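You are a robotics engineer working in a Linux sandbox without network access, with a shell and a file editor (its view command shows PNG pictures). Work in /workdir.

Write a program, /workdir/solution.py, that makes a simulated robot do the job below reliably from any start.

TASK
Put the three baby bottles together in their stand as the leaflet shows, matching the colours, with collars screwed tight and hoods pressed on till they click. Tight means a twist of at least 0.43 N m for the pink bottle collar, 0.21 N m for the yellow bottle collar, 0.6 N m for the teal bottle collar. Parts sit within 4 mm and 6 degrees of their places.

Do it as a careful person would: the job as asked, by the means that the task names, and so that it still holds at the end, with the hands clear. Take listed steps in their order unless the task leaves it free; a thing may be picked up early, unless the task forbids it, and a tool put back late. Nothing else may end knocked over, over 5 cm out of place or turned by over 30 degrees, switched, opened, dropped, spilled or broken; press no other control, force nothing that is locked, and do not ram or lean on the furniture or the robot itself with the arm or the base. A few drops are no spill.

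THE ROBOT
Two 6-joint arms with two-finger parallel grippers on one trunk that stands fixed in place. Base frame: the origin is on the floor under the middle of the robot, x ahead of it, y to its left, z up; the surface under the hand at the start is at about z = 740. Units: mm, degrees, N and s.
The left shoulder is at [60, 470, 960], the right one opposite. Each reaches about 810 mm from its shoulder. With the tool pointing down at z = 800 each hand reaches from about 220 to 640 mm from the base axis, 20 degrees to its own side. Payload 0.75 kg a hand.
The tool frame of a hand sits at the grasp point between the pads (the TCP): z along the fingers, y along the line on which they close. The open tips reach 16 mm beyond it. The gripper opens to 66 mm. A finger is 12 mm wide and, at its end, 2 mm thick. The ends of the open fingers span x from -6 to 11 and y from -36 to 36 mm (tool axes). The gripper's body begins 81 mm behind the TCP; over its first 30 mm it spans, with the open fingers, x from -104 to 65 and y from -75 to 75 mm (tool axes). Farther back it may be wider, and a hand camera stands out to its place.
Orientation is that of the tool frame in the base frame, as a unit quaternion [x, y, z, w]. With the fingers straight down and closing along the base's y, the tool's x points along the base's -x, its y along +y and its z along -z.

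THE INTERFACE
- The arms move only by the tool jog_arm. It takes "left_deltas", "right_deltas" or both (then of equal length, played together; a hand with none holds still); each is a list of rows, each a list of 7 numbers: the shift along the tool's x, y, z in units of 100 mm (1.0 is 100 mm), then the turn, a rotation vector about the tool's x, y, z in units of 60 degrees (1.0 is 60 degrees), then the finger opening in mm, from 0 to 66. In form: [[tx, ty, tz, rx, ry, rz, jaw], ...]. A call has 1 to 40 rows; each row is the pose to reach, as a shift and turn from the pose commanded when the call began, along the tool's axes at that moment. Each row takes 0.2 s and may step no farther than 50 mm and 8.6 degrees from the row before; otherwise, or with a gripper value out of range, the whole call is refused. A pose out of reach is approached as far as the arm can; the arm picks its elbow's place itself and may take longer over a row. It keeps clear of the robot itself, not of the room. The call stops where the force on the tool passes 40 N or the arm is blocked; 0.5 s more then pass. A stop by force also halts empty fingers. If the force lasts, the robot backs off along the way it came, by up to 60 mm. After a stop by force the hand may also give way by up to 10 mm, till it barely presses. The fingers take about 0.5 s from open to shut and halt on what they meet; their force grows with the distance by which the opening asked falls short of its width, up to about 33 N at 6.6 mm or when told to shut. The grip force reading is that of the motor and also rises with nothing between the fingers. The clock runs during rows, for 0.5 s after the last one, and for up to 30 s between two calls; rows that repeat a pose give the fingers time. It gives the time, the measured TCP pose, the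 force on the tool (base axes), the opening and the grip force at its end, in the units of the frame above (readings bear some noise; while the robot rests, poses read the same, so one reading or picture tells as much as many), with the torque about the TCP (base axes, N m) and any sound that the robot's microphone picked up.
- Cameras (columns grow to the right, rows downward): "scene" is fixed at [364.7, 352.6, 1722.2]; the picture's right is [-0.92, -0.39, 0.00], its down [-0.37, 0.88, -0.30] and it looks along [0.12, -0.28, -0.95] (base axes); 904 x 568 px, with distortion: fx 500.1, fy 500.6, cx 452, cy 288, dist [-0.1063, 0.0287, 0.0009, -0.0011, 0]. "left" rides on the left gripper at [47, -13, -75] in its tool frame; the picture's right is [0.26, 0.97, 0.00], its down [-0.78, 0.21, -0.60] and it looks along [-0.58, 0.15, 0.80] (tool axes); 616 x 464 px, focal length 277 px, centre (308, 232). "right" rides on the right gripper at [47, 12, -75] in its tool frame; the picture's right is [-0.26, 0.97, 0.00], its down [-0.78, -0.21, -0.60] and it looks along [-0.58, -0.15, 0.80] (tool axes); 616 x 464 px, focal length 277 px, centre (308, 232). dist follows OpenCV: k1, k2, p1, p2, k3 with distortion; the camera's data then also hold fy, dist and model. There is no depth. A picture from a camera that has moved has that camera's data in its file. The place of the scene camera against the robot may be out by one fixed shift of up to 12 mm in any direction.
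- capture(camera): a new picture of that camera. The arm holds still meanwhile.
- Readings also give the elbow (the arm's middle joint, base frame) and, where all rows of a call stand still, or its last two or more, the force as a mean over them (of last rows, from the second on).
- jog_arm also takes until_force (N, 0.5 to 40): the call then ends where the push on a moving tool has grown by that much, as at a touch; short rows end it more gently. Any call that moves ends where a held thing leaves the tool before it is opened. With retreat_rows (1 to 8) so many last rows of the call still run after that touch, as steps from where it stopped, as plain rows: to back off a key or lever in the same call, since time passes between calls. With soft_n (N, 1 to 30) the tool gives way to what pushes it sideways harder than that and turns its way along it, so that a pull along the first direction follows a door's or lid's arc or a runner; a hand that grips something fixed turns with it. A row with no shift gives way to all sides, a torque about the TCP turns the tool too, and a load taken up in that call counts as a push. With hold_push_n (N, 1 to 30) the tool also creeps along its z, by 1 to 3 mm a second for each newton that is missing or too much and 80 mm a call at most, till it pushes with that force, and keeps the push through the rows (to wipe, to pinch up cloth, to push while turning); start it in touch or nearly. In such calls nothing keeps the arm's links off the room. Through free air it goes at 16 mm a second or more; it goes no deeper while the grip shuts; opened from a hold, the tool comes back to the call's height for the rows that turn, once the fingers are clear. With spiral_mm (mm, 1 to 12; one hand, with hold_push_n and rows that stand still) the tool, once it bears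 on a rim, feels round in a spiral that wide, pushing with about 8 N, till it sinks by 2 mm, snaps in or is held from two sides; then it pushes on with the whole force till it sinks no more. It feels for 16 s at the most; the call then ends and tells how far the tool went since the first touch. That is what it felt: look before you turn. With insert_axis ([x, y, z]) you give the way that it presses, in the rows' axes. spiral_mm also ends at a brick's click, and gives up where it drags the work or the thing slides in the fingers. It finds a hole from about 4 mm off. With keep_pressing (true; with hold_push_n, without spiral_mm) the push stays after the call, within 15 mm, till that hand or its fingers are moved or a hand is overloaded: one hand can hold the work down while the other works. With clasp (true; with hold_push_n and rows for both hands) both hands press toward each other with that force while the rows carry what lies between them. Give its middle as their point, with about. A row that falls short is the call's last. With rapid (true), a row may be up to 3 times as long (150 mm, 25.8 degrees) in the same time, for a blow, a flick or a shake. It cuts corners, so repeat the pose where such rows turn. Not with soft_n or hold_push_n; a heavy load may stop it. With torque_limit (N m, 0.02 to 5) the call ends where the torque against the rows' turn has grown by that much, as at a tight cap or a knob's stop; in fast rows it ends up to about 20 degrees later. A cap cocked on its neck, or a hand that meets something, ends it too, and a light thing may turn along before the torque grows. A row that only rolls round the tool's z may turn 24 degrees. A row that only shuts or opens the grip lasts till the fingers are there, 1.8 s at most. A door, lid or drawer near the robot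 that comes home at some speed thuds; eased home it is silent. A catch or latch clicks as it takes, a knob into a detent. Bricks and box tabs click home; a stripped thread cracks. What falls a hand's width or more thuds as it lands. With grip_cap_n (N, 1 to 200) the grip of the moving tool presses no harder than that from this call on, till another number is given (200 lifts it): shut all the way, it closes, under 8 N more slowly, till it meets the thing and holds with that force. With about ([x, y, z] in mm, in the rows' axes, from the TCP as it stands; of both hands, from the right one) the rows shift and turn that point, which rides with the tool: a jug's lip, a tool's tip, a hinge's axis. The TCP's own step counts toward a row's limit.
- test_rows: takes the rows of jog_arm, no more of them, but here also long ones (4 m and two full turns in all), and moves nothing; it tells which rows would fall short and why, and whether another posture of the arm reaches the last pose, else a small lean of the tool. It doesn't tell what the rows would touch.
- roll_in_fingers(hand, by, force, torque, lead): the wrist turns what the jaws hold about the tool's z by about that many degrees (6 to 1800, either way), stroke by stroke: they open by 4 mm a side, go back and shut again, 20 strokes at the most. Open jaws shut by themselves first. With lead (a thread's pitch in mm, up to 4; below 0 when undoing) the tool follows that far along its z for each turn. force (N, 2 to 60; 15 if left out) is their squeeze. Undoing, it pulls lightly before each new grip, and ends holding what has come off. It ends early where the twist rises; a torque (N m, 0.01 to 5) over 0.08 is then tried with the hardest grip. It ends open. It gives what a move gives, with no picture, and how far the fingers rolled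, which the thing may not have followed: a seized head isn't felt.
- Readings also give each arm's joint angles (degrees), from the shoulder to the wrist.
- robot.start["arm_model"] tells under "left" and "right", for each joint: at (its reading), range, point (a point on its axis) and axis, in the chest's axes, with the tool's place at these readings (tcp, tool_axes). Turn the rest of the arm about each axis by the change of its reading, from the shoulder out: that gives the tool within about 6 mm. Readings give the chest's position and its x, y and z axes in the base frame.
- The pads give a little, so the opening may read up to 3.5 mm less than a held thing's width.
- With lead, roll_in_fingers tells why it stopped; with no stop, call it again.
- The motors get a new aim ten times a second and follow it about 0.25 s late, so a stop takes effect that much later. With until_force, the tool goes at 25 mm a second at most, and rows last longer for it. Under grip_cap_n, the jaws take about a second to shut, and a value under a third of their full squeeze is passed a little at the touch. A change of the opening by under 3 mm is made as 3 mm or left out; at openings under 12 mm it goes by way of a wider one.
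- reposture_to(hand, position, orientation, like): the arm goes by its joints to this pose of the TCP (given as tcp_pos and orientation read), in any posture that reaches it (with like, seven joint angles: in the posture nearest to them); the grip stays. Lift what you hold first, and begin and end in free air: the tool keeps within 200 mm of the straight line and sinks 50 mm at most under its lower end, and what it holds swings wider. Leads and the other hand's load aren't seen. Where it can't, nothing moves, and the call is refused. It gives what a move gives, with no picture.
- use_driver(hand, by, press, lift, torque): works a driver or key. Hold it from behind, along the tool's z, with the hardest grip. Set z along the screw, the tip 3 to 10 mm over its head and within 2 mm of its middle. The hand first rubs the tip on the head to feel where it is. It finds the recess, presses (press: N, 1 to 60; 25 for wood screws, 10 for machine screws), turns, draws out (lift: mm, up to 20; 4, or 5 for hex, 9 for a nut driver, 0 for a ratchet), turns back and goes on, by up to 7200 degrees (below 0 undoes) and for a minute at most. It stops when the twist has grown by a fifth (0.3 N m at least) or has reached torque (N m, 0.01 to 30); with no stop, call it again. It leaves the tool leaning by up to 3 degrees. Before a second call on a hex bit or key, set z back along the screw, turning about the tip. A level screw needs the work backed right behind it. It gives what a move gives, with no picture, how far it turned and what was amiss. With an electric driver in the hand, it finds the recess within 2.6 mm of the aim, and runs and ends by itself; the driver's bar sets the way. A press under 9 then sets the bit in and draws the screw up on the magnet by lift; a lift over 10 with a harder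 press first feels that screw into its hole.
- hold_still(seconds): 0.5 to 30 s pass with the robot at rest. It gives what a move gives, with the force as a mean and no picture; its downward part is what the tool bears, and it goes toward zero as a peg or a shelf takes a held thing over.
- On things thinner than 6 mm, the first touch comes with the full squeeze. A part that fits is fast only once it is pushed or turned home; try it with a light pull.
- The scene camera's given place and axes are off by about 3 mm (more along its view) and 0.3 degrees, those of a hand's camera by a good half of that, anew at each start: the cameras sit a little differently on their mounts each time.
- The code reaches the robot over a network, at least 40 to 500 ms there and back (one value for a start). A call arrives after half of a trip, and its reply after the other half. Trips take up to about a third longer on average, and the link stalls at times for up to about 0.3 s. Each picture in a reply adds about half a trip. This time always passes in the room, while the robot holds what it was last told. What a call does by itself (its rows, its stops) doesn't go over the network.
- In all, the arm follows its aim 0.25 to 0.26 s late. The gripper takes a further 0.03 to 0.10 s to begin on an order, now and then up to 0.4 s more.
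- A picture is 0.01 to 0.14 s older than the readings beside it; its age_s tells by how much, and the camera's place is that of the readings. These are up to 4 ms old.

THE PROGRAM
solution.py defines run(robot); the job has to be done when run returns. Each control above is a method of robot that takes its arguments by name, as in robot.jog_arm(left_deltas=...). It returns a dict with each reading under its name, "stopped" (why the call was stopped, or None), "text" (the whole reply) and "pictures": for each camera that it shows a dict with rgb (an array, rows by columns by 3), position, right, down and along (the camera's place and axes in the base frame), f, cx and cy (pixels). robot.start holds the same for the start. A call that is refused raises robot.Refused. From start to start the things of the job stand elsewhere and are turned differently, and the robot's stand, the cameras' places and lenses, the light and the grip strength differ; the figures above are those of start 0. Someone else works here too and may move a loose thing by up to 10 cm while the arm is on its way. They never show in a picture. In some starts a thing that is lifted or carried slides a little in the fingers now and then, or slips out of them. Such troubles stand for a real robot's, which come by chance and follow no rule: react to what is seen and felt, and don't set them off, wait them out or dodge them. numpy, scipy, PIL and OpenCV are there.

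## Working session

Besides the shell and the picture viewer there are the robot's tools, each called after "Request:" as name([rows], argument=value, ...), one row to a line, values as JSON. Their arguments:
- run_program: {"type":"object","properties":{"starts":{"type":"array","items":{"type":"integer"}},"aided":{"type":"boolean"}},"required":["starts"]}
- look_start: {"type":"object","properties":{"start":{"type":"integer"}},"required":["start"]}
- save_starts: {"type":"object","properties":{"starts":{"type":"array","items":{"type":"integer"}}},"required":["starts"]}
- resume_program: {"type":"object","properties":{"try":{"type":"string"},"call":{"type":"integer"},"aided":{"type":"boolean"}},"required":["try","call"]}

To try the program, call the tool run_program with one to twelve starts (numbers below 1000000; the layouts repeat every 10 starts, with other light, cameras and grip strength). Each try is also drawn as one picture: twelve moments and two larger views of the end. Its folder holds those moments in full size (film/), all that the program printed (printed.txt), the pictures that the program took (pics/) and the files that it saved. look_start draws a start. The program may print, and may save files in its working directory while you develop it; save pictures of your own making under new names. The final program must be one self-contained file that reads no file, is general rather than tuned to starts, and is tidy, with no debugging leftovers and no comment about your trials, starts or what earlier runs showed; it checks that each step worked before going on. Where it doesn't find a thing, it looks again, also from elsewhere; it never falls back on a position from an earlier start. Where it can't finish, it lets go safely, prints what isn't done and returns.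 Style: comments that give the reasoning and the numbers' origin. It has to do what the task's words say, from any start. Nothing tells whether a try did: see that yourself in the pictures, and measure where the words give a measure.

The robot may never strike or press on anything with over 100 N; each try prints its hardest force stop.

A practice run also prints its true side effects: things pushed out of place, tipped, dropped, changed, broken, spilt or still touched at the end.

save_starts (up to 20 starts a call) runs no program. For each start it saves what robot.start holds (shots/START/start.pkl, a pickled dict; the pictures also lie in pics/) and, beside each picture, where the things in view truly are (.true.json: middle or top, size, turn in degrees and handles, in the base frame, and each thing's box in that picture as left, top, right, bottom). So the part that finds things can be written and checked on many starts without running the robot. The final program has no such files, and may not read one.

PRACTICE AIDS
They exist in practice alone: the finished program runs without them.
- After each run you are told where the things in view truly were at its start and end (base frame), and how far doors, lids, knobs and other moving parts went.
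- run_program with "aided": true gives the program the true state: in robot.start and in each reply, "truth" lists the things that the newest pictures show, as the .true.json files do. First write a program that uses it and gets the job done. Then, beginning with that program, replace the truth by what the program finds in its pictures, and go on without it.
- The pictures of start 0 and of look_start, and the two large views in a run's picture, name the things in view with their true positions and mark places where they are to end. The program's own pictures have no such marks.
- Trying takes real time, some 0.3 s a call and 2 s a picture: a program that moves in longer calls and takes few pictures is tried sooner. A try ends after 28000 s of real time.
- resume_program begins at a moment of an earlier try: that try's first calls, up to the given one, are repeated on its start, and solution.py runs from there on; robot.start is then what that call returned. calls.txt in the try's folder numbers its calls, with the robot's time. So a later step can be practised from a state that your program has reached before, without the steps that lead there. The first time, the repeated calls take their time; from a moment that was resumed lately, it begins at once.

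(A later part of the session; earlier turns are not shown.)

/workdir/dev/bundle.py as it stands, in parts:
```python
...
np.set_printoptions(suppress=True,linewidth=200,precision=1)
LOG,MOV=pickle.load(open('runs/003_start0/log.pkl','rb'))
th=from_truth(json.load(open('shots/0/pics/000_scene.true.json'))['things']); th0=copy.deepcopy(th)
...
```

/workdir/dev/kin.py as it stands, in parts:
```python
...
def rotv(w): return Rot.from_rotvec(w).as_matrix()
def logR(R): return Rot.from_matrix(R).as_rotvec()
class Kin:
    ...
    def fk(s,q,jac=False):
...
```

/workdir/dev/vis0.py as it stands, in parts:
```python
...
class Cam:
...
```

View /tmp/a.png

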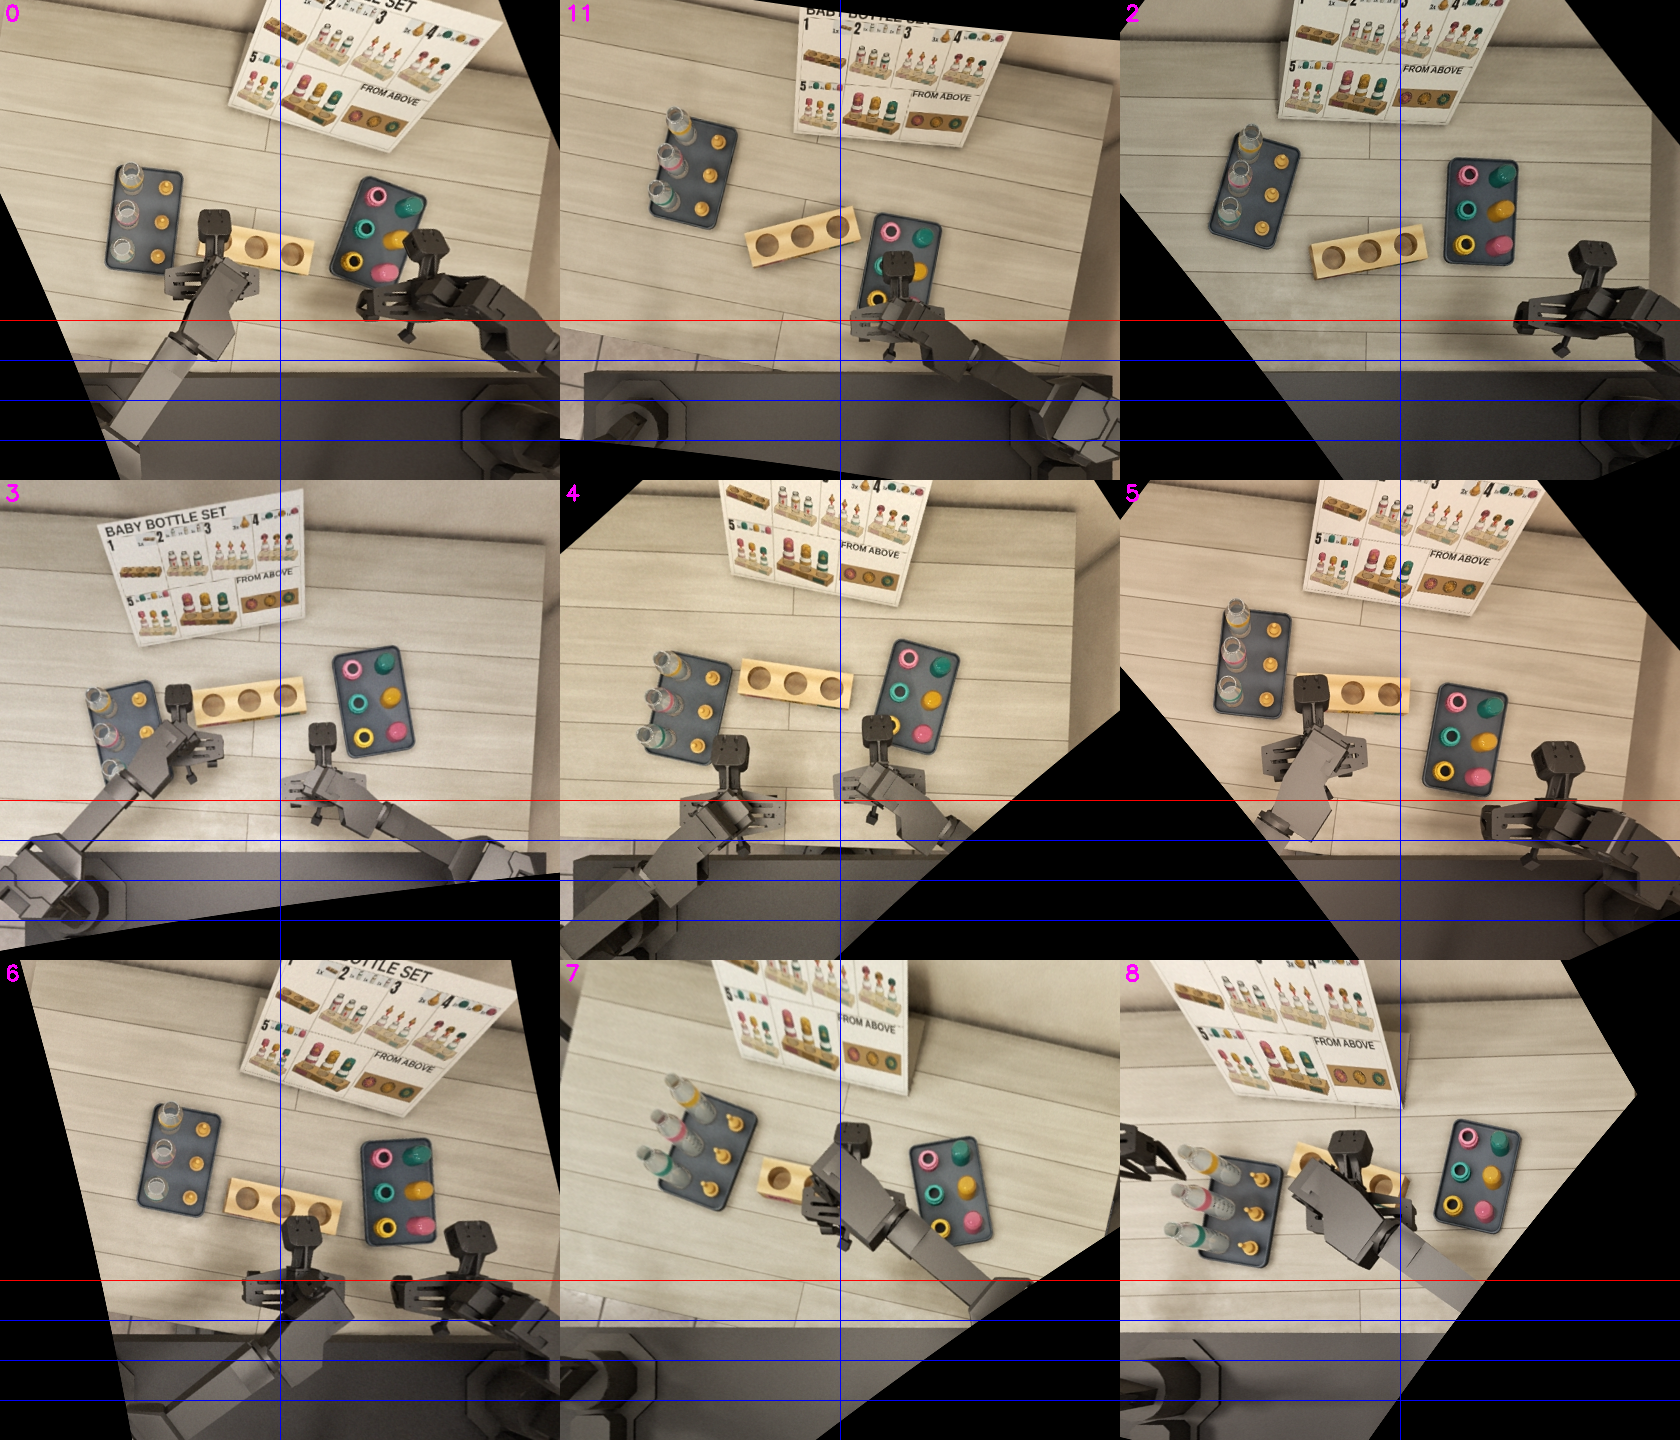

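```bash
cd /workdir; cat > /tmp/t.py <<'EOF'
import sys,pickle,json; sys.path.insert(0,'dev')
from vis0 import *
from PIL import Image
np.set_printoptions(suppress=True,linewidth=200,precision=2)
rows=[]
for h in('left','right'):
  ims=[]
  for s in range(8):
    d=pickle.load(open(f'shots/{s}/start.pkl','rb')); cam=Cam(d['pictures'][h]); R=Rot.from_quat(d[h+'_orientation']).as_matrix()
    if s<5: print(h,s,R.T@(cam.c-d[h+'_tcp_pos']),np.degrees(logR(R.T@cam.R)),cam.f,cam.o,cam.dist)
    g=(255*(cam.rgb/255.)**.6).astype(np.uint8)
    a=g[130:230,160:240]; b=g[130:230,380:460]; im=cv2.resize(np.vstack([a,b]),None,fx=2.8,fy=2.8,interpolation=cv2.INTER_CUBIC); im[::56]=(255,0,0); im[:,::56]=(255,0,0); ims.append(im)
  rows.append(np.hstack(ims))
Image.fromarray(np.vstack(rows)).save('/tmp/a.png')
EOF
python3 /tmp/t.py
```

```text
left 0 [ 46.51 -11.94 -75.8 ] [-31.11 -23.83  72.43] [277.3 277.3] [307.5 231.5] None
left 1 [ 46.51 -11.7  -75.79] [-31.09 -23.94  72.38] [277.3 277.3] [307.5 231.5] None
left 2 [ 46.38 -12.14 -75.89] [-31.02 -23.88  72.5 ] [277.3 277.3] [307.5 231.5] None
left 3 [ 46.51 -11.99 -75.83] [-30.98 -24.01  72.5 ] [277.3 277.3] [307.5 231.5] None
left 4 [ 46.83 -12.04 -75.64] [-31.15 -23.88  72.43] [277.3 277.3] [307.5 231.5] None
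right 0 [ 46.98  11.74 -75.05] [-25.54 -33.4  100.74] [277.3 277.3] [307.5 231.5] None
right 1 [ 46.87  11.91 -74.87] [-25.61 -33.22 100.7 ] [277.3 277.3] [307.5 231.5] None
right 2 [ 46.78  11.89 -75.08] [-25.65 -33.43 100.88] [277.3 277.3] [307.5 231.5] None
right 3 [ 46.75  11.55 -74.89] [-25.54 -33.39 100.77] [277.3 277.3] [307.5 231.5] None
right 4 [ 46.78  11.99 -75.18] [-25.65 -33.37 100.83] [277.3 277.3] [307.5 231.5] None
```

View /tmp/a.png

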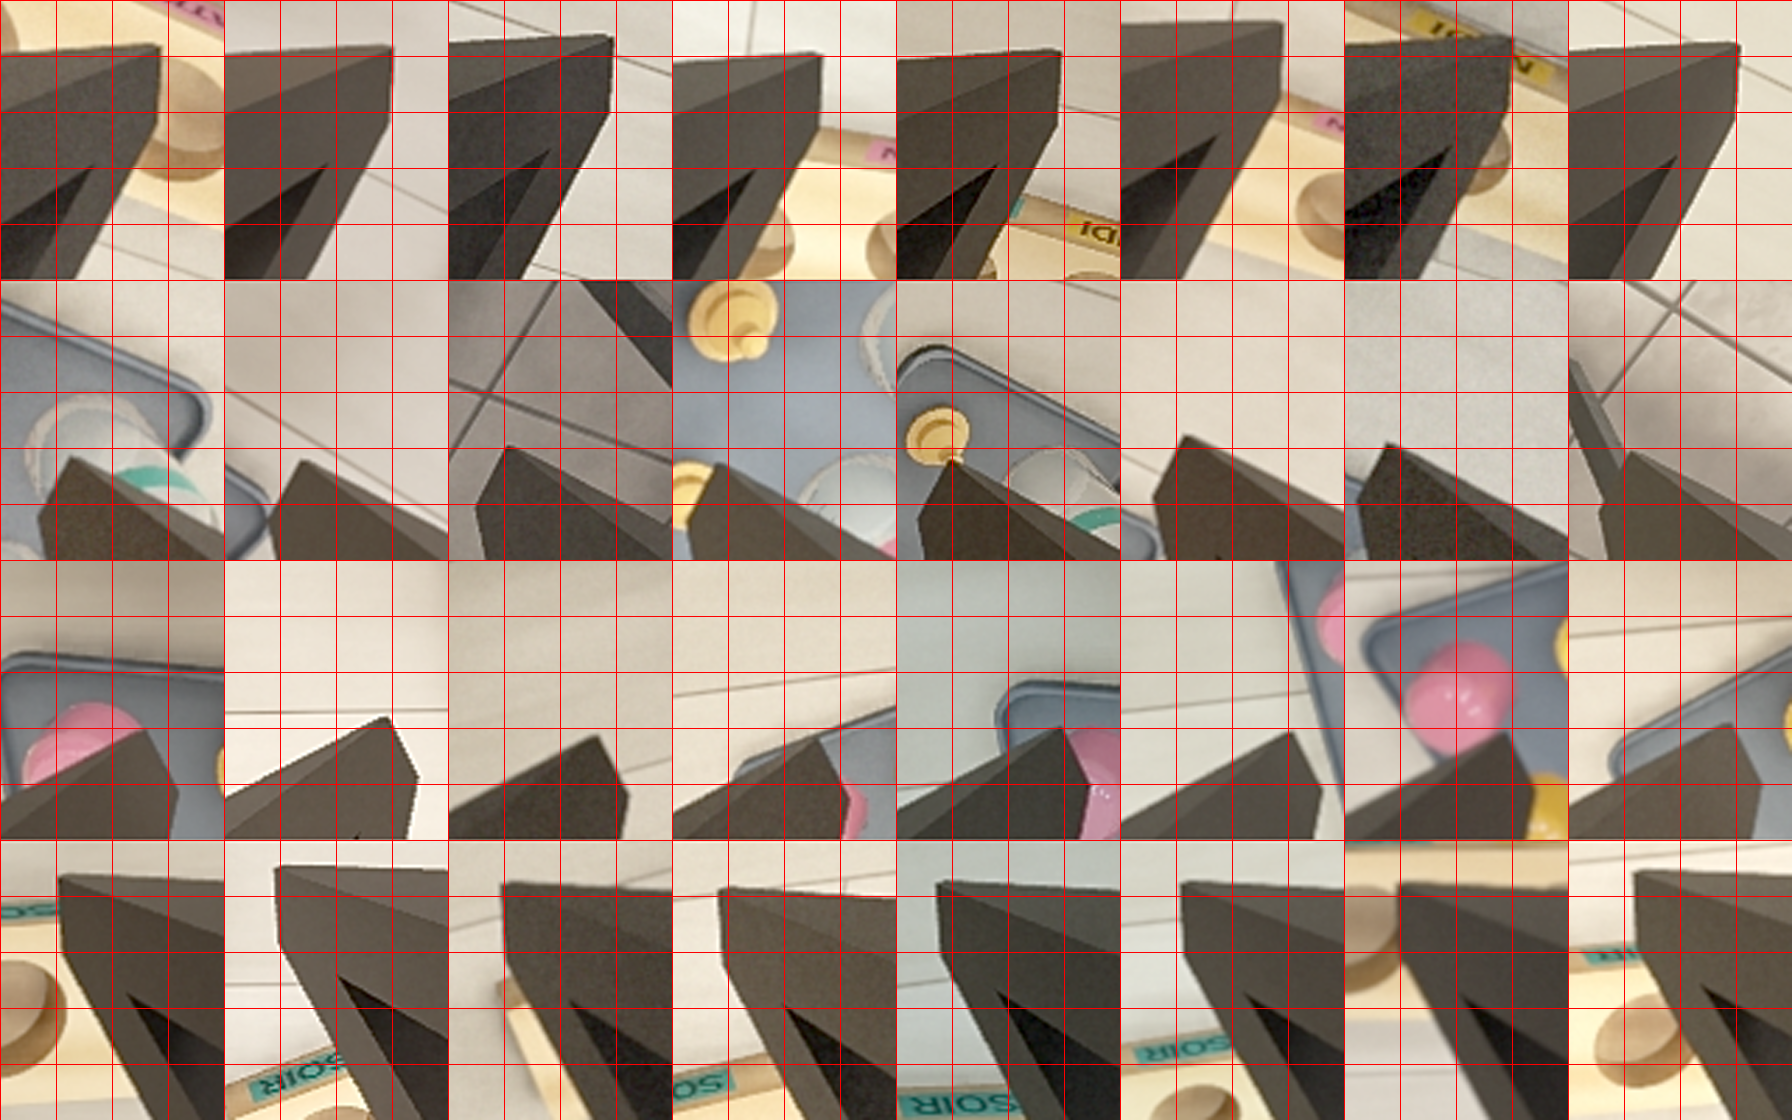

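```bash
cd /workdir; cat > /tmp/t.py <<'EOF'
import sys,pickle,json; sys.path.insert(0,'dev')
from vis0 import *
from PIL import Image
LOG,MOV=pickle.load(open('runs/003_start0/log.pkl','rb'))
g=(255*(LOG[34]['pic']['rgb']/255.)**.45).astype(np.uint8)[120:]
im=cv2.resize(g,None,fx=3,fy=3,interpolation=cv2.INTER_CUBIC)
for x in range(0,616,50): im[:,x*3]=(255,0,0); cv2.putText(im,str(x),(x*3+2,15),0,.6,(255,0,0),1)
for y in range(150,464,50): im[(y-120)*3]=(255,0,0); cv2.putText(im,str(y),(900,(y-120)*3-2),0,.6,(255,0,0),1)
Image.fromarray(im).save('/tmp/a.png')
EOF
python3 /tmp/t.py
```

```text
(no output)
```

View /tmp/a.png

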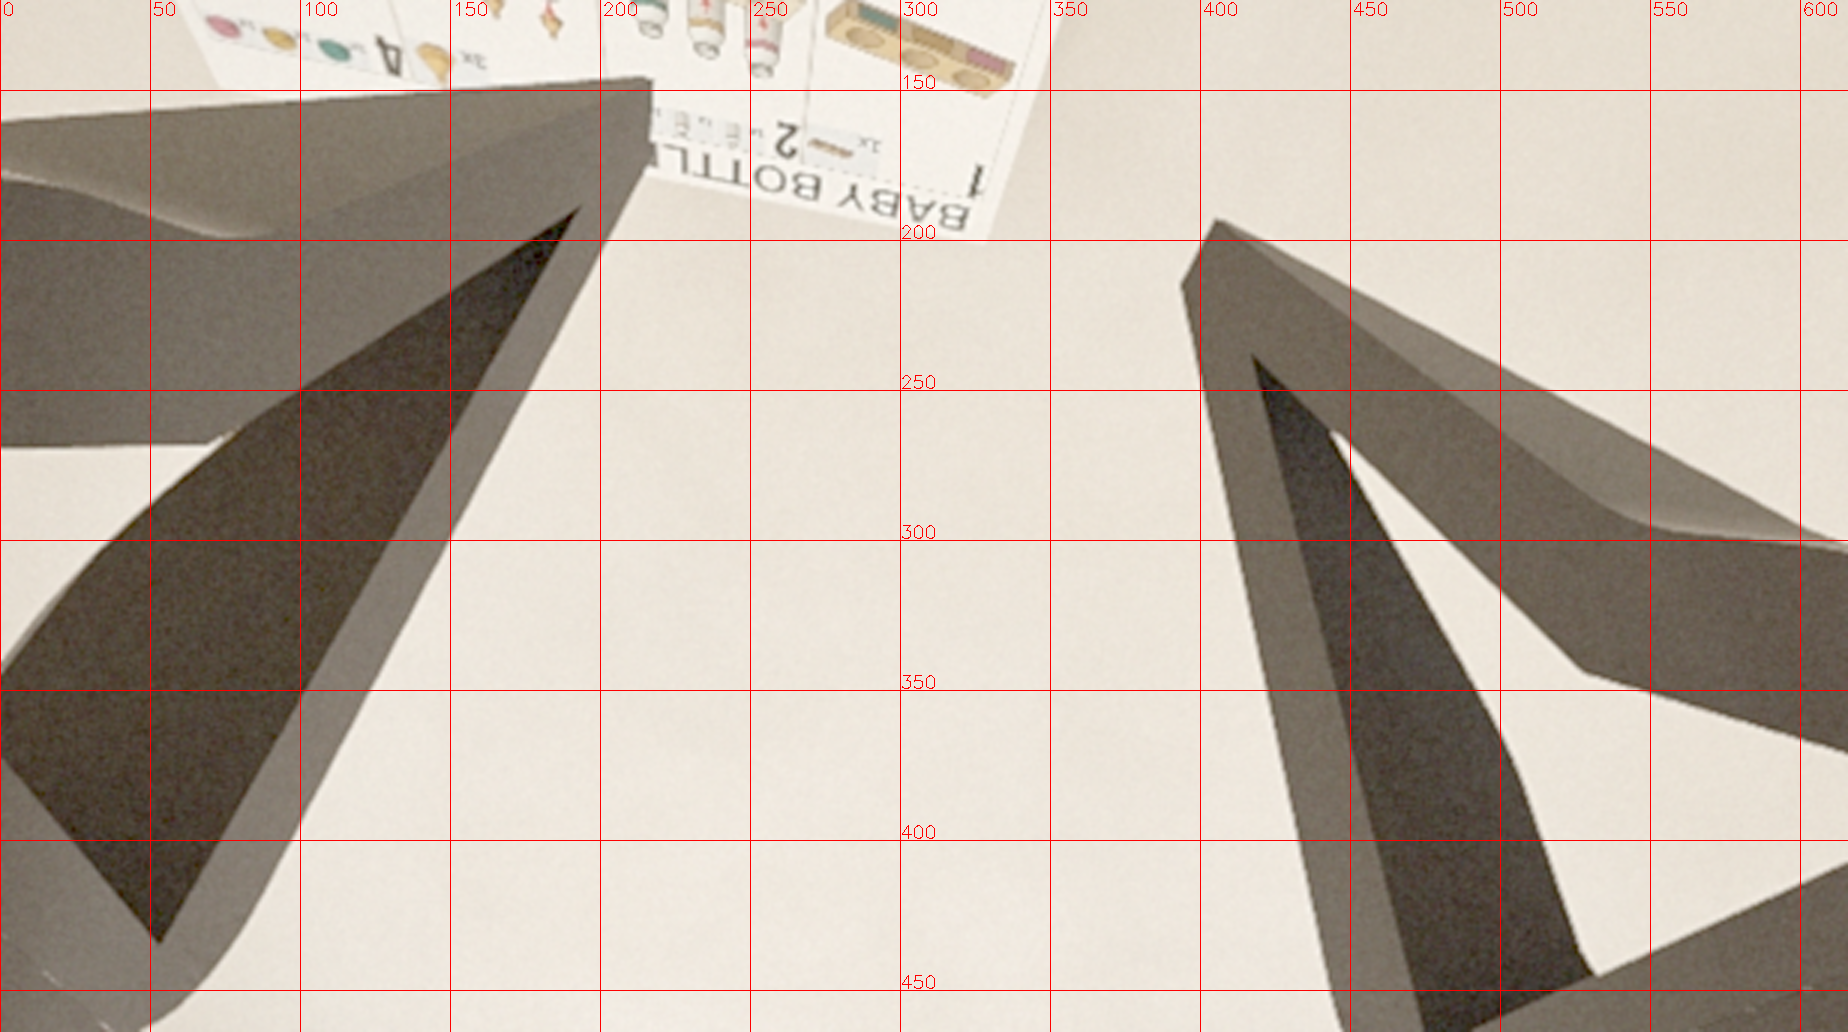

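```bash
cd /workdir; cat > /tmp/t.py <<'EOF'
import sys,pickle,json; sys.path.insert(0,'dev')
from vis0 import *
np.set_printoptions(suppress=True,linewidth=200,precision=2)
LOG,MOV=pickle.load(open('runs/003_start0/log.pkl','rb'))
l=LOG[34]; cam=Cam(l['pic']); R=l['R']; c=R.T@(cam.c-l['p']); Rc=R.T@cam.R; print(c)
for c in (c,c+[-.55,-.95,3.38]):
  for nm,y,pts in (('L',-33,[(217,146),(217,172),(193,189),(100,392),(90,198),(0,161),(53,433),(100,250),(70,267),(0,268),(0,345),(50,290)]),('R',33,[(405,193),(394,215),(418,238),(446,464),(540,293),(616,302),(528,344),(444,263),(616,370),(505,375),(532,445),(616,408)])):
    print(nm,[tuple((c+(lambda d:d*(y-c[1])/d[1])(Rc@np.r_[(np.array(p)-.33-cam.o)/cam.f,1]))[[0,2]].round(1).tolist()) for p in pts])
EOF
python3 /tmp/t.py
```

```text
[ 46.3  -11.9  -75.47]
L [(7.6, 15.4), (-3.3, 18.2), (4.0, -8.2), (-10.4, -54.2), (23.5, -46.3), (31.9, -54.8), (-3.2, -62.2), (15.4, -46.7), (17.3, -51.9), (23.6, -58.4), (16.6, -61.4), (17.0, -55.2)]
R [(9.5, 10.9), (0.4, 10.3), (5.4, -9.8), (-14.8, -58.5), (22.5, -45.4), (29.2, -52.5), (15.6, -50.2), (9.1, -24.5), (23.4, -58.3), (8.6, -51.9), (6.6, -61.2), (20.4, -61.4)]
L [(8.8, 14.7), (-1.6, 17.4), (5.3, -7.9), (-8.4, -51.7), (24.0, -44.2), (32.0, -52.4), (-1.5, -59.4), (16.2, -44.6), (18.0, -49.6), (24.1, -55.8), (17.4, -58.7), (17.7, -52.7)]
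R [(8.2, 16.1), (-1.2, 15.5), (4.0, -5.0), (-16.6, -54.8), (21.5, -41.4), (28.3, -48.6), (14.4, -46.3), (7.8, -20.1), (22.4, -54.6), (7.2, -48.0), (5.2, -57.6), (19.3, -57.7)]
```

```bash
cd /workdir; cat > dev/base2.py <<'EOF'
import pickle
np.set_printoptions(suppress=True,linewidth=220,precision=1)
DOWN=np.array([[-1.,0,0],[0,1,0],[0,0,-1]])
def Rz(d): return Rot.from_euler('z',d,degrees=True).as_matrix()
def Ry(d): return Rot.from_euler('y',d,degrees=True).as_matrix()
def ori(yaw,tilt=0): return Rz(yaw)@Ry(-tilt)@DOWN
LOG=[]; MOV=[]; UP=np.array([0,0,1.])
CAL={'left':(np.radians([-0.1,0.14,-0.26,0.47,-1.12,-0.48]),np.array([-4.98,0.71,0.18])),'right':(np.radians([-1.47,-0.17,-0.22,5.27,0.27,-2.09]),np.array([1.,-5.58,-0.15]))}
class Arm:
    def __init__(s,robot,name,model=None):
        s.robot=robot; s.name=name; s.k=Kin(model or robot.start,name); s.read(robot.start); s.qc=s.q.copy(); s.jaw=66
        s.w=np.radians([0.45,2.2,0.9,0.8,0.55,0.7]); s.mid=np.radians([0,.5,-.2,0,.3,0]); s.s=np.zeros(6); s.off,s.shift=CAL[name]
    def read(s,r):
        n=s.name; s.r=r
        s.p=np.array(r[n+'_tcp_pos'],float); s.R=Rot.from_quat(r[n+'_orientation']).as_matrix()
        s.F=np.array(r[n+'_wrist_force']); s.T=np.array(r[n+'_wrist_torque']); s.gap=r[n+'_finger_gap']; q=np.radians(np.array(r[n+'_joint angles'])[s.k.use])
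        q2=s.k.ik(s.p,s.R,q); s.q=q if q2 is None else q2
    def true(s,q=None):
        p,R=s.k.fk((s.q if q is None else q)+s.off); return p+s.shift,R
    def ik(s,p,R,seed=None):
        q=s.k.ik(np.array(p,float)-s.shift,R,(s.q if seed is None else seed)+s.off)
        if q is None: raise RuntimeError(f'unreachable {s.name} {p}')
        return q-s.off
    def az(s,p): d=np.array(p[:2])-s.k.shoulder[:2]; return np.degrees(np.arctan2(d[1],d[0]))
    def resync(s): s.s=np.zeros(6); s.qc=s.q-s.mid
    def play(s,qs,jaw=None,hold=1,tag='',free=True,**kw):
        s.jaw=s.jaw if jaw is None else jaw
        while len(qs)>36: s.play(qs[:30],None,0,tag+'.',free,**kw); qs=qs[30:]
        p0,R0=s.k.fk(s.qc); q0=s.q.copy(); base=s.qc-s.q+s.s; prev=s.q; lag=s.s.copy(); rows=[]; last=np.zeros(6)
        for q in qs:
            d=q-prev; prev=q; lag=np.clip(lag-d*12,-s.w/2,s.w/2); last=np.where(abs(d)>1e-4,np.sign(d),last); qc=q+base-lag
            p,R=s.k.fk(qc); rows.append([float(x) for x in (*(R0.T@(p-p0)/100),*(np.degrees(logR(R0.T@R))/60),s.jaw)])
        rows+=[rows[-1]]*hold
        r=s.robot.jog_arm(**{s.name+'_deltas':rows},**kw); s.read(r); dqc=qc-s.qc; s.qc=qc; dq=s.q-q0
        s.s=s.s+dq-dqc; raw=s.s.copy()
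        if free:
            s.s=np.clip(s.s,-s.w/2,s.w/2); mv=(abs(dq)>np.radians(.25))&(np.sign(dq)==last); s.s=np.where(mv,-last*s.w/2,s.s)
        MOV.append(dict(arm=s.name,tag=tag,q0=q0,cq=qc,q=s.q,F=s.F,T=s.T,want=qs[-1]))
        pt,Rt=s.true(); pw,Rw=s.true(qs[-1]); s.err=pt-pw; s.aerr=np.degrees(logR(Rt@Rw.T))
        s.show(tag,r); return r
    def show(s,tag,r,err=True):
        extra=[l for l in r['text'].split('\n') if not l.startswith(('clock','left_','right_','chest')) and 'joints allow' not in l]
        print(s.name[0],tag,'t',r['clock'],'at',s.true()[0],*(('err',s.err,s.aerr) if err else ()),'F',s.F,'T',(s.T*100).round().astype(int),'gap',s.gap,'gf',r[s.name+'_grip_force'],r['stopped'] or '',*extra)
    def line(s,p,R=None,step=20,turn=5):
        pa,Ra=s.true(); R=Ra if R is None else R; w=logR(R@Ra.T); p=np.array(p,float)
        n=max(1,int(np.ceil(max(np.linalg.norm(p-pa)/step,np.degrees(np.linalg.norm(w))/turn)))); qs=[]; q=s.q
        for k in range(1,n+1): q=s.ik(pa+(p-pa)*k/n,rotv(w*k/n)@Ra,q); qs.append(q)
        return qs
    def go(s,p,R=None,jaw=None,step=20,tag='',fine=0,**kw):
        R=s.true()[1] if R is None else R
        r=s.play(s.line(p,R,step),jaw,tag=tag,**kw)
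        for _ in range(fine):
            if np.linalg.norm(s.err[:2])<.5 and abs(s.err[2])<1.2: break
            r=s.play(s.line(p,R),tag=tag+'+',hold=0)
        return r
    def joint(s,p,R,jaw=None,tag='',seed=None):
        q1=s.ik(p,R,seed); ts=np.linspace(0,1,30); P=[s.k.fk(s.q+(q1-s.q)*t) for t in ts]
        n=int(np.ceil(29*max(max(np.linalg.norm(a[0]-b[0])/28,np.degrees(np.linalg.norm(logR(a[1].T@b[1])))/5.5) for a,b in zip(P,P[1:]))))+1
        return s.play([s.q+(q1-s.q)*k/n for k in range(1,n+1)],jaw,tag=tag)
    def grip(s,jaw,n=3,tag='grip',**kw):
        s.jaw=jaw; r=s.robot.jog_arm(**{s.name+'_deltas':[[0,0,0,0,0,0,jaw]]*n},**kw); q0=s.q; s.read(r); s.s=s.s+s.q-q0; s.show(tag,r,False); return r
    def call(s,fn,tag,**kw):
        r=getattr(s.robot,fn)(**kw); s.read(r); s.show(tag,r,False); return r
    def snap(s,tag='',show=()):
        r=s.robot.capture(camera=s.name); LOG.append(dict(tag=tag,cam=s.name,pic=r['pictures'][s.name],truth=r.get('truth'),p=s.p,R=s.R,q=s.q,F=s.F,T=s.T,gap=s.gap)); tell(r,show); return r
def tell(r,show):
    for t in r.get('truth') or []:
        if any(k in t['name'] for k in show): print('      truth',t['name'],t['centre'],t['yaw'],t['tilt'],t['foot_top_z'],{k:v for k,v in t.items() if k not in('name','centre','size','yaw','tilt','foot_top_z')} or '')
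def scene(robot,tag='',show=()):
    r=robot.capture(camera='scene'); LOG.append(dict(tag=tag,cam='scene',pic=r['pictures']['scene'],truth=r.get('truth'))); tell(r,show); return r
def find(r,name): return [t for t in r['truth'] if name in t['name']]
def dump(): pickle.dump((LOG,MOV),open('log.pkl','wb'))
def run(robot):
    try: main(robot)
    finally: dump()
EOF
cat > dev/e3.py <<'EOF'
def main(robot):
    import os; print(os.getcwd(),os.path.exists('/workdir/dev/kin.py'))
    L=Arm(robot,'left'); R=Arm(robot,'right')
    L.joint([400,200,1000],ori(-20,10)); R.joint([400,-200,1000],ori(20,30))
    for g in (66,48,30,12): L.grip(g); L.snap('gap'); R.grip(g); R.snap('gap')
    L.grip(66); R.grip(66)
    L.joint([420,130,940],ori(-40,0)); R.joint([330,-80,930],ori(60,25)); R.snap('other'); 
    L.joint([420,130,940],ori(50,0)); R.snap('other')
    R.joint([300,-400,1000],ori(10,0))
    # drag the stand by the wall of its pink well
    u=np.array([np.cos(np.radians(-101)),np.sin(np.radians(-101)),0]); n=np.array([-u[1],u[0],0]); c=np.array([478.,73,0])
    g=c-88*u-35*n
    L.joint(g+850*UP,ori(79,0),jaw=40); L.go(g+805*UP,ori(79,0),fine=3); L.snap('wall')
    L.go(g+775*UP,ori(79,0),step=8,fine=2); L.grip(0,4); L.snap('wall',['stand'])
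    L.go(g+775*UP+[-30,0,0],ori(79,0),step=6,tag='drag',free=False); L.snap('wall',['stand'])
    L.go([290,150,775],ori(79+20,0),step=8,tag='drag',free=False); L.snap('wall',['stand'])
    L.grip(40); L.go(L.true()[0]+80*UP); L.joint([300,400,1000],ori(0,0),jaw=66)
    scene(robot,'',['stand'])
EOF
cat dev/kin.py dev/base2.py dev/e3.py > solution.py
```

```text
(no output)
```

Request:
run_program(starts=[0], aided=true)

```text
start 0: the program ran to its end; ended at 58 s after 41 calls; force stops 0; side effects: none; picture: runs/004_start0/film.png
truly, at the start (base frame, mm): wooden bottle stand middle [478.0, 73.0, 758.0], turned -101.0 degrees; pink baby bottle middle [553.0, 382.0, 804.0], turned -97.0 degrees; bottle teat middle [458.0, 309.0, 766.0], turned -97.0 degrees; yellow baby bottle middle [637.0, 372.0, 804.0], turned -72.0 degrees; bottle teat middle [543.0, 299.0, 766.0], turned -97.0 degrees; teal baby bottle middle [468.0, 392.0, 804.0], turned -47.0 degrees; bottle teat middle [627.0, 289.0, 766.0], turned -97.0 degrees; pink bottle collar middle [605.0, -228.0, 755.0], turned -110.0 degrees; pink bottle hood middle [418.0, -244.0, 766.0], turned -110.0 degrees; yellow bottle collar middle [445.0, -169.0, 755.0], turned -110.0 degrees; yellow bottle hood middle [497.0, -274.0, 766.0], turned -110.0 degrees; teal bottle collar middle [525.0, -199.0, 755.0], turned -110.0 degrees; teal bottle hood middle [577.0, -303.0, 766.0], turned -110.0 degrees; drying tray middle [548.0, 342.0, 747.0], turned -97.0 degrees; drying tray middle [511.0, -236.0, 747.0], turned -110.0 degrees
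truly, at the end (base frame, mm): wooden bottle stand middle [343.0, 71.0, 758.0], turned -79.0 degrees; pink baby bottle middle [553.0, 382.0, 804.0], turned -97.0 degrees; bottle teat middle [458.0, 309.0, 766.0], turned -97.0 degrees; yellow baby bottle middle [637.0, 372.0, 804.0], turned -72.0 degrees; bottle teat middle [543.0, 299.0, 766.0], turned -97.0 degrees; teal baby bottle middle [468.0, 392.0, 804.0], turned -47.0 degrees; bottle teat middle [627.0, 289.0, 766.0], turned -97.0 degrees; pink bottle collar middle [605.0, -228.0, 755.0], turned -110.0 degrees; pink bottle hood middle [418.0, -244.0, 766.0], turned -110.0 degrees; yellow bottle collar middle [445.0, -169.0, 755.0], turned -110.0 degrees; yellow bottle hood middle [497.0, -274.0, 766.0], turned -110.0 degrees; teal bottle collar middle [525.0, -199.0, 755.0], turned -110.0 degrees; teal bottle hood middle [577.0, -303.0, 766.0], turned -110.0 degrees; drying tray middle [548.0, 342.0, 747.0], turned -97.0 degrees; drying tray middle [511.0, -236.0, 747.0], turned -110.0 degrees
 [5.9 7.1 0. ] T [2 5 2] gap 48.1 gf 0.1 
l grip t 12.1 at [400.9 199.1 997. ] F [-3.7  4.3 -0.4] T [10 15  0] gap 30.0 gf 0.0 
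r grip t 13.7 at [ 400.2 -202.  1000.1] F [6.  6.2 0.9] T [-19  10  -9] gap 30.0 gf 0.0 
l grip t 15.1 at [401. 199. 997.] F [-4.5  3.2 -0.4] T [13 13  2] gap 12.0 gf 0.1 
r grip t 16.7 at [ 400.1 -201.9 1000.1] F [5.1 6.1 1.3] T [-19  10  -8] gap 12.0 gf 0.1 
l grip t 19.3 at [401. 199. 997.] F [-1.4  0.1 -0.3] T [-7 -5 -1] gap 65.9 gf 0.0 
r grip t 20.8 at [ 400.1 -201.8 1000. ] F [4.  4.6 0.4] T [-20  11  -7] gap 65.5 gf 0.1 
l  t 22.8 at [418.4 130.  939.5] err [-1.6  0.  -0.5] [-0.   0.3 -0.1] F [-8.1  6.8 -2.9] T [ -9 -15  -1] gap 65.9 gf 0.0 
r  t 25.4 at [327.3 -79.3 926.8] err [-2.7  0.7 -3.2] [-0.2  0.4 -0. ] F [-4.2 -5.6  0.6] T [-21   7  -1] gap 65.5 gf 0.1 
l  t 30.0 at [425.1 130.2 940.6] err [5.1 0.2 0.6] [-0.2 -0.9  0.4] F [-5.5  5.4 -0.8] T [-6 -4 -4] gap 65.9 gf 0.1 
r  t 34.2 at [ 299.2 -403.3 1002.8] err [-0.8 -3.3  2.8] [ 0.1 -0.5 -0.5] F [5.9 1.5 0.7] T [  6 -19   5] gap 65.5 gf 0.0 
l  t 36.5 at [457.4 167.9 846.9] err [-3.   1.8 -3.1] [-0.2  0.9  0.8] F [ 2.  -2.3  2.5] T [19 12 -6] gap 39.9 gf 0.1 
l  t 37.9 at [461.1 166.1 805.9] err [0.7 0.  0.9] [ 0.3 -0.3 -0.9] F [ 2.3 -1.5  3.1] T [ 5 15  4] gap 39.9 gf 0.1 
l + t 38.7 at [460.4 166.1 804.8] err [-0.   0.  -0.2] [-0.   0.1  0.5] F [ 1.5 -0.8  1.8] T [5 3 0] gap 39.9 gf 0.0 
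l  t 40.5 at [460.6 166.4 774.8] err [ 0.1  0.4 -0.2] [ 0.1 -0.1 -0.4] F [ 2.  -1.5  3.1] T [ 6 13  2] gap 39.9 gf 0.1 
l grip t 42.2 at [460.1 166.5 773.9] F [-5.   2.7  3.7] T [-23   1   8] gap 13.4 gf 32.9 
      truth wooden bottle stand [478.0, 73.0, 758.0] -101.0 0 [740.0, 776.0] 
l drag t 44.2 at [432.  168.3 773.5] err [ 1.6  2.2 -1.5] [0.2 0.1 1.7] F [ 9.9 -5.4 -3.6] T [13  5 23] gap 13.4 gf 32.9 
      truth wooden bottle stand [454.0, 75.0, 758.0] -98.0 0 [740.0, 776.0] 
l drag t 48.8 at [290.9 151.  773.8] err [ 0.9  1.  -1.2] [0.2 0.3 1.5] F [ 6.4 -5.8 -6.5] T [15  6 15] gap 13.4 gf 33.4 
      truth wooden bottle stand [343.0, 71.0, 758.0] -79.0 0 [740.0, 776.0] 
l grip t 50.8 at [290.5 151.1 773.8] F [-1.8  1.8  0.4] T [ -9 -14  -2] gap 40.5 gf 0.1 
l  t 52.5 at [290.3 150.9 854.7] err [-0.2 -0.2  0.9] [ 0.   0.1 -0.1] F [-0.3  0.1 -3.9] T [-11 -12  -1] gap 40.5 gf 0.1 
l  t 57.3 at [ 299.9  401.9 1002.7] err [-0.1  1.9  2.7] [-0.3 -0.7  0.2] F [ 6.1 -1.7  0.6] T [ 3 -5  4] gap 65.9 gf 0.0 
      truth wooden bottle stand [343.0, 71.0, 758.0] -79.0 0 [740.0, 776.0]
```

```bash
cd /workdir; D=$(ls -d runs/* | tail -1); echo $D; cut -c1-200 $D/printed.txt | head -22
```

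```text
runs/004_start0
/workdir/runs/004_start0 True
l  t 2.0 at [400.2 199.6 996.8] err [ 0.2 -0.4 -3.2] [ 0.6  0.4 -0.2] F [-6.1  5.2 -1.7] T [ 8 16  6] gap 65.9 gf 0.0 
r  t 4.7 at [ 399.8 -200.7 1000.5] err [-0.2 -0.7  0.5] [ 0.1 -0.1  0.3] F [4.9 6.5 1.3] T [-14  16 -12] gap 65.9 gf 0.1 
l grip t 5.9 at [400.3 199.1 996.9] F [-6.8  4.9 -1.2] T [ 8 18  1] gap 65.9 gf 0.1 
r grip t 7.3 at [ 400.1 -201.  1000.5] F [3.8 4.7 0.1] T [ 1  7 -1] gap 65.9 gf 0.0 
l grip t 8.9 at [400.7 199.3 997. ] F [-4.8  4.3 -1.2] T [14 15  0] gap 48.1 gf 0.1 
r grip t 10.5 at [ 400.5 -201.7 1000.3] F [5.9 7.1 0. ] T [2 5 2] gap 48.1 gf 0.1 
l grip t 12.1 at [400.9 199.1 997. ] F [-3.7  4.3 -0.4] T [10 15  0] gap 30.0 gf 0.0 
r grip t 13.7 at [ 400.2 -202.  1000.1] F [6.  6.2 0.9] T [-19  10  -9] gap 30.0 gf 0.0 
l grip t 15.1 at [401. 199. 997.] F [-4.5  3.2 -0.4] T [13 13  2] gap 12.0 gf 0.1 
r grip t 16.7 at [ 400.1 -201.9 1000.1] F [5.1 6.1 1.3] T [-19  10  -8] gap 12.0 gf 0.1 
l grip t 19.3 at [401. 199. 997.] F [-1.4  0.1 -0.3] T [-7 -5 -1] gap 65.9 gf 0.0 
r grip t 20.8 at [ 400.1 -201.8 1000. ] F [4.  4.6 0.4] T [-20  11  -7] gap 65.5 gf 0.1 
l  t 22.8 at [418.4 130.  939.5] err [-1.6  0.  -0.5] [-0.   0.3 -0.1] F [-8.1  6.8 -2.9] T [ -9 -15  -1] gap 65.9 gf 0.0 
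r  t 25.4 at [327.3 -79.3 926.8] err [-2.7  0.7 -3.2] [-0.2  0.4 -0. ] F [-4.2 -5.6  0.6] T [-21   7  -1] gap 65.5 gf 0.1 
l  t 30.0 at [425.1 130.2 940.6] err [5.1 0.2 0.6] [-0.2 -0.9  0.4] F [-5.5  5.4 -0.8] T [-6 -4 -4] gap 65.9 gf 0.1 
r  t 34.2 at [ 299.2 -403.3 1002.8] err [-0.8 -3.3  2.8] [ 0.1 -0.5 -0.5] F [5.9 1.5 0.7] T [  6 -19   5] gap 65.5 gf 0.0 
l  t 36.5 at [457.4 167.9 846.9] err [-3.   1.8 -3.1] [-0.2  0.9  0.8] F [ 2.  -2.3  2.5] T [19 12 -6] gap 39.9 gf 0.1 
l  t 37.9 at [461.1 166.1 805.9] err [0.7 0.  0.9] [ 0.3 -0.3 -0.9] F [ 2.3 -1.5  3.1] T [ 5 15  4] gap 39.9 gf 0.1 
l + t 38.7 at [460.4 166.1 804.8] err [-0.   0.  -0.2] [-0.   0.1  0.5] F [ 1.5 -0.8  1.8] T [5 3 0] gap 39.9 gf 0.0 
l  t 40.5 at [460.6 166.4 774.8] err [ 0.1  0.4 -0.2] [ 0.1 -0.1 -0.4] F [ 2.  -1.5  3.1] T [ 6 13  2] gap 39.9 gf 0.1 
l grip t 42.2 at [460.1 166.5 773.9] F [-5.   2.7  3.7] T [-23   1   8] gap 13.4 gf 32.9 
```

```bash
cd /workdir; tail -3 runs/004_start0/calls.txt; cat >> dev/base2.py <<'EOF'
import builtins
_f=open('log.txt','w')
def print(*a): builtins.print(*a,file=_f,flush=True)
def arms(robot):
    st=pickle.load(open('/workdir/shots/0/start.pkl','rb')); L=Arm(robot,'left',st); R=Arm(robot,'right',st); L.resync(); R.resync(); L.jaw=L.gap; R.jaw=R.gap; return L,R
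EOF
cat > dev/e4.py <<'EOF'
def main(robot):
    L,R=arms(robot); L.jaw=R.jaw=66
    b=np.array([553.,382,745]); O=ori(-10,20); gz=80; ax=O[:,0]*3
    L.joint(b+190*UP,O); L.go(b+150*UP-ax,O,fine=2); L.snap('b'); L.go(b+gz*UP-ax,O,step=12,fine=2); L.snap('b'); L.grip(0,4,grip_cap_n=20); L.snap('b',['pink baby'])
    rel=L.true()[1].T@(b-L.true()[0]); Rr=L.true()[1]
    L.go(b+(gz+140)*UP,O); L.snap('b',['pink baby'])
    w=np.array([326.2,157.4,776]); O=Rz(-40)@Rr
    L.joint(w+130*UP-O@rel,O); L.go(w+40*UP-O@rel,O,fine=2); L.go(w+8*UP-O@rel,O,step=10,fine=3); L.snap('w',['pink baby']); R.joint([330,-60,880],ori(70,25)); R.snap('w'); R.joint([330,-260,950],ori(40,10))
    L.go(w-15*UP-O@rel,O,step=5,tag='in',free=False); L.snap('w',['pink baby'])
    L.go(w-38*UP-O@rel,O,step=5,tag='in',free=False); L.snap('w',['pink baby'])
    L.grip(66,3); L.snap('w',['pink baby']); L.go(L.true()[0]+80*UP); r=L.snap('w',['pink baby'])
    B=np.array(find(r,'pink baby')[0]['centre']); top=B[2]+59
    t=np.array([458.,309,745]); O=ori(-22,0); ax=O[:,0]*2; gz=27
    L.joint(t+180*UP,O,jaw=50); L.go(t+80*UP-ax,O,fine=2); L.snap('t'); L.go(t+gz*UP-ax,O,step=12,fine=2); L.snap('t'); L.grip(0,5,grip_cap_n=10); L.snap('t',['teat'])
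    rel=L.true()[1].T@(t-L.true()[0]); Rr=L.true()[1]
    L.go(t+190*UP,O); L.snap('t',['teat']); O=Rz(-28)@Rr; w=np.r_[B[:2],top]
    L.joint(w+45*UP-O@rel,O); L.go(w+8*UP-O@rel,O,step=10,fine=3); L.snap('t',['teat'])
    L.go(w-14*UP-O@rel,O,step=4,tag='in',free=False); L.snap('t',['teat'])
    L.grip(50,3); L.go(L.true()[0]+60*UP); L.snap('t',['teat','pink baby']); L.joint([300,400,1000],ori(-10,0),jaw=66)
EOF
cat dev/kin.py dev/base2.py dev/e4.py > solution.py
```

```text
39 52.5 s jog_arm
40 57.3 s jog_arm
41 57.5 s capture
```

Request:
resume_program(try="004_start0", call=40, aided=true)

```text
start 0: the program ran to its end; ended at 132 s after 58 calls; force stops 1, the hardest at 44 N; side effects: none; picture: runs/005_start0/film.png
truly, at the start (base frame, mm): wooden bottle stand middle [478.0, 73.0, 758.0], turned -101.0 degrees; pink baby bottle middle [553.0, 382.0, 804.0], turned -97.0 degrees; bottle teat middle [458.0, 309.0, 766.0], turned -97.0 degrees; yellow baby bottle middle [637.0, 372.0, 804.0], turned -72.0 degrees; bottle teat middle [543.0, 299.0, 766.0], turned -97.0 degrees; teal baby bottle middle [468.0, 392.0, 804.0], turned -47.0 degrees; bottle teat middle [627.0, 289.0, 766.0], turned -97.0 degrees; pink bottle collar middle [605.0, -228.0, 755.0], turned -110.0 degrees; pink bottle hood middle [418.0, -244.0, 766.0], turned -110.0 degrees; yellow bottle collar middle [445.0, -169.0, 755.0], turned -110.0 degrees; yellow bottle hood middle [497.0, -274.0, 766.0], turned -110.0 degrees; teal bottle collar middle [525.0, -199.0, 755.0], turned -110.0 degrees; teal bottle hood middle [577.0, -303.0, 766.0], turned -110.0 degrees; drying tray middle [548.0, 342.0, 747.0], turned -97.0 degrees; drying tray middle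 [511.0, -236.0, 747.0], turned -110.0 degrees
truly, at the end (base frame, mm): wooden bottle stand middle [343.0, 71.0, 758.0], turned -79.0 degrees; pink baby bottle middle [326.0, 158.0, 805.0], turned -132.0 degrees; bottle teat middle [327.0, 159.0, 878.0], turned -125.0 degrees; yellow baby bottle middle [637.0, 372.0, 804.0], turned -72.0 degrees; bottle teat middle [543.0, 299.0, 766.0], turned -97.0 degrees; teal baby bottle middle [470.0, 393.0, 804.0], turned -47.0 degrees; bottle teat middle [627.0, 289.0, 766.0], turned -97.0 degrees; pink bottle collar middle [605.0, -228.0, 755.0], turned -110.0 degrees; pink bottle hood middle [418.0, -244.0, 766.0], turned -110.0 degrees; yellow bottle collar middle [445.0, -169.0, 755.0], turned -110.0 degrees; yellow bottle hood middle [497.0, -274.0, 766.0], turned -110.0 degrees; teal bottle collar middle [525.0, -199.0, 755.0], turned -110.0 degrees; teal bottle hood middle [577.0, -303.0, 766.0], turned -110.0 degrees; drying tray middle [511.0, -236.0, 747.0], turned -110.0 degrees; drying tray middle [548.0, 343.0, 747.0], turned -97.0 degrees
```

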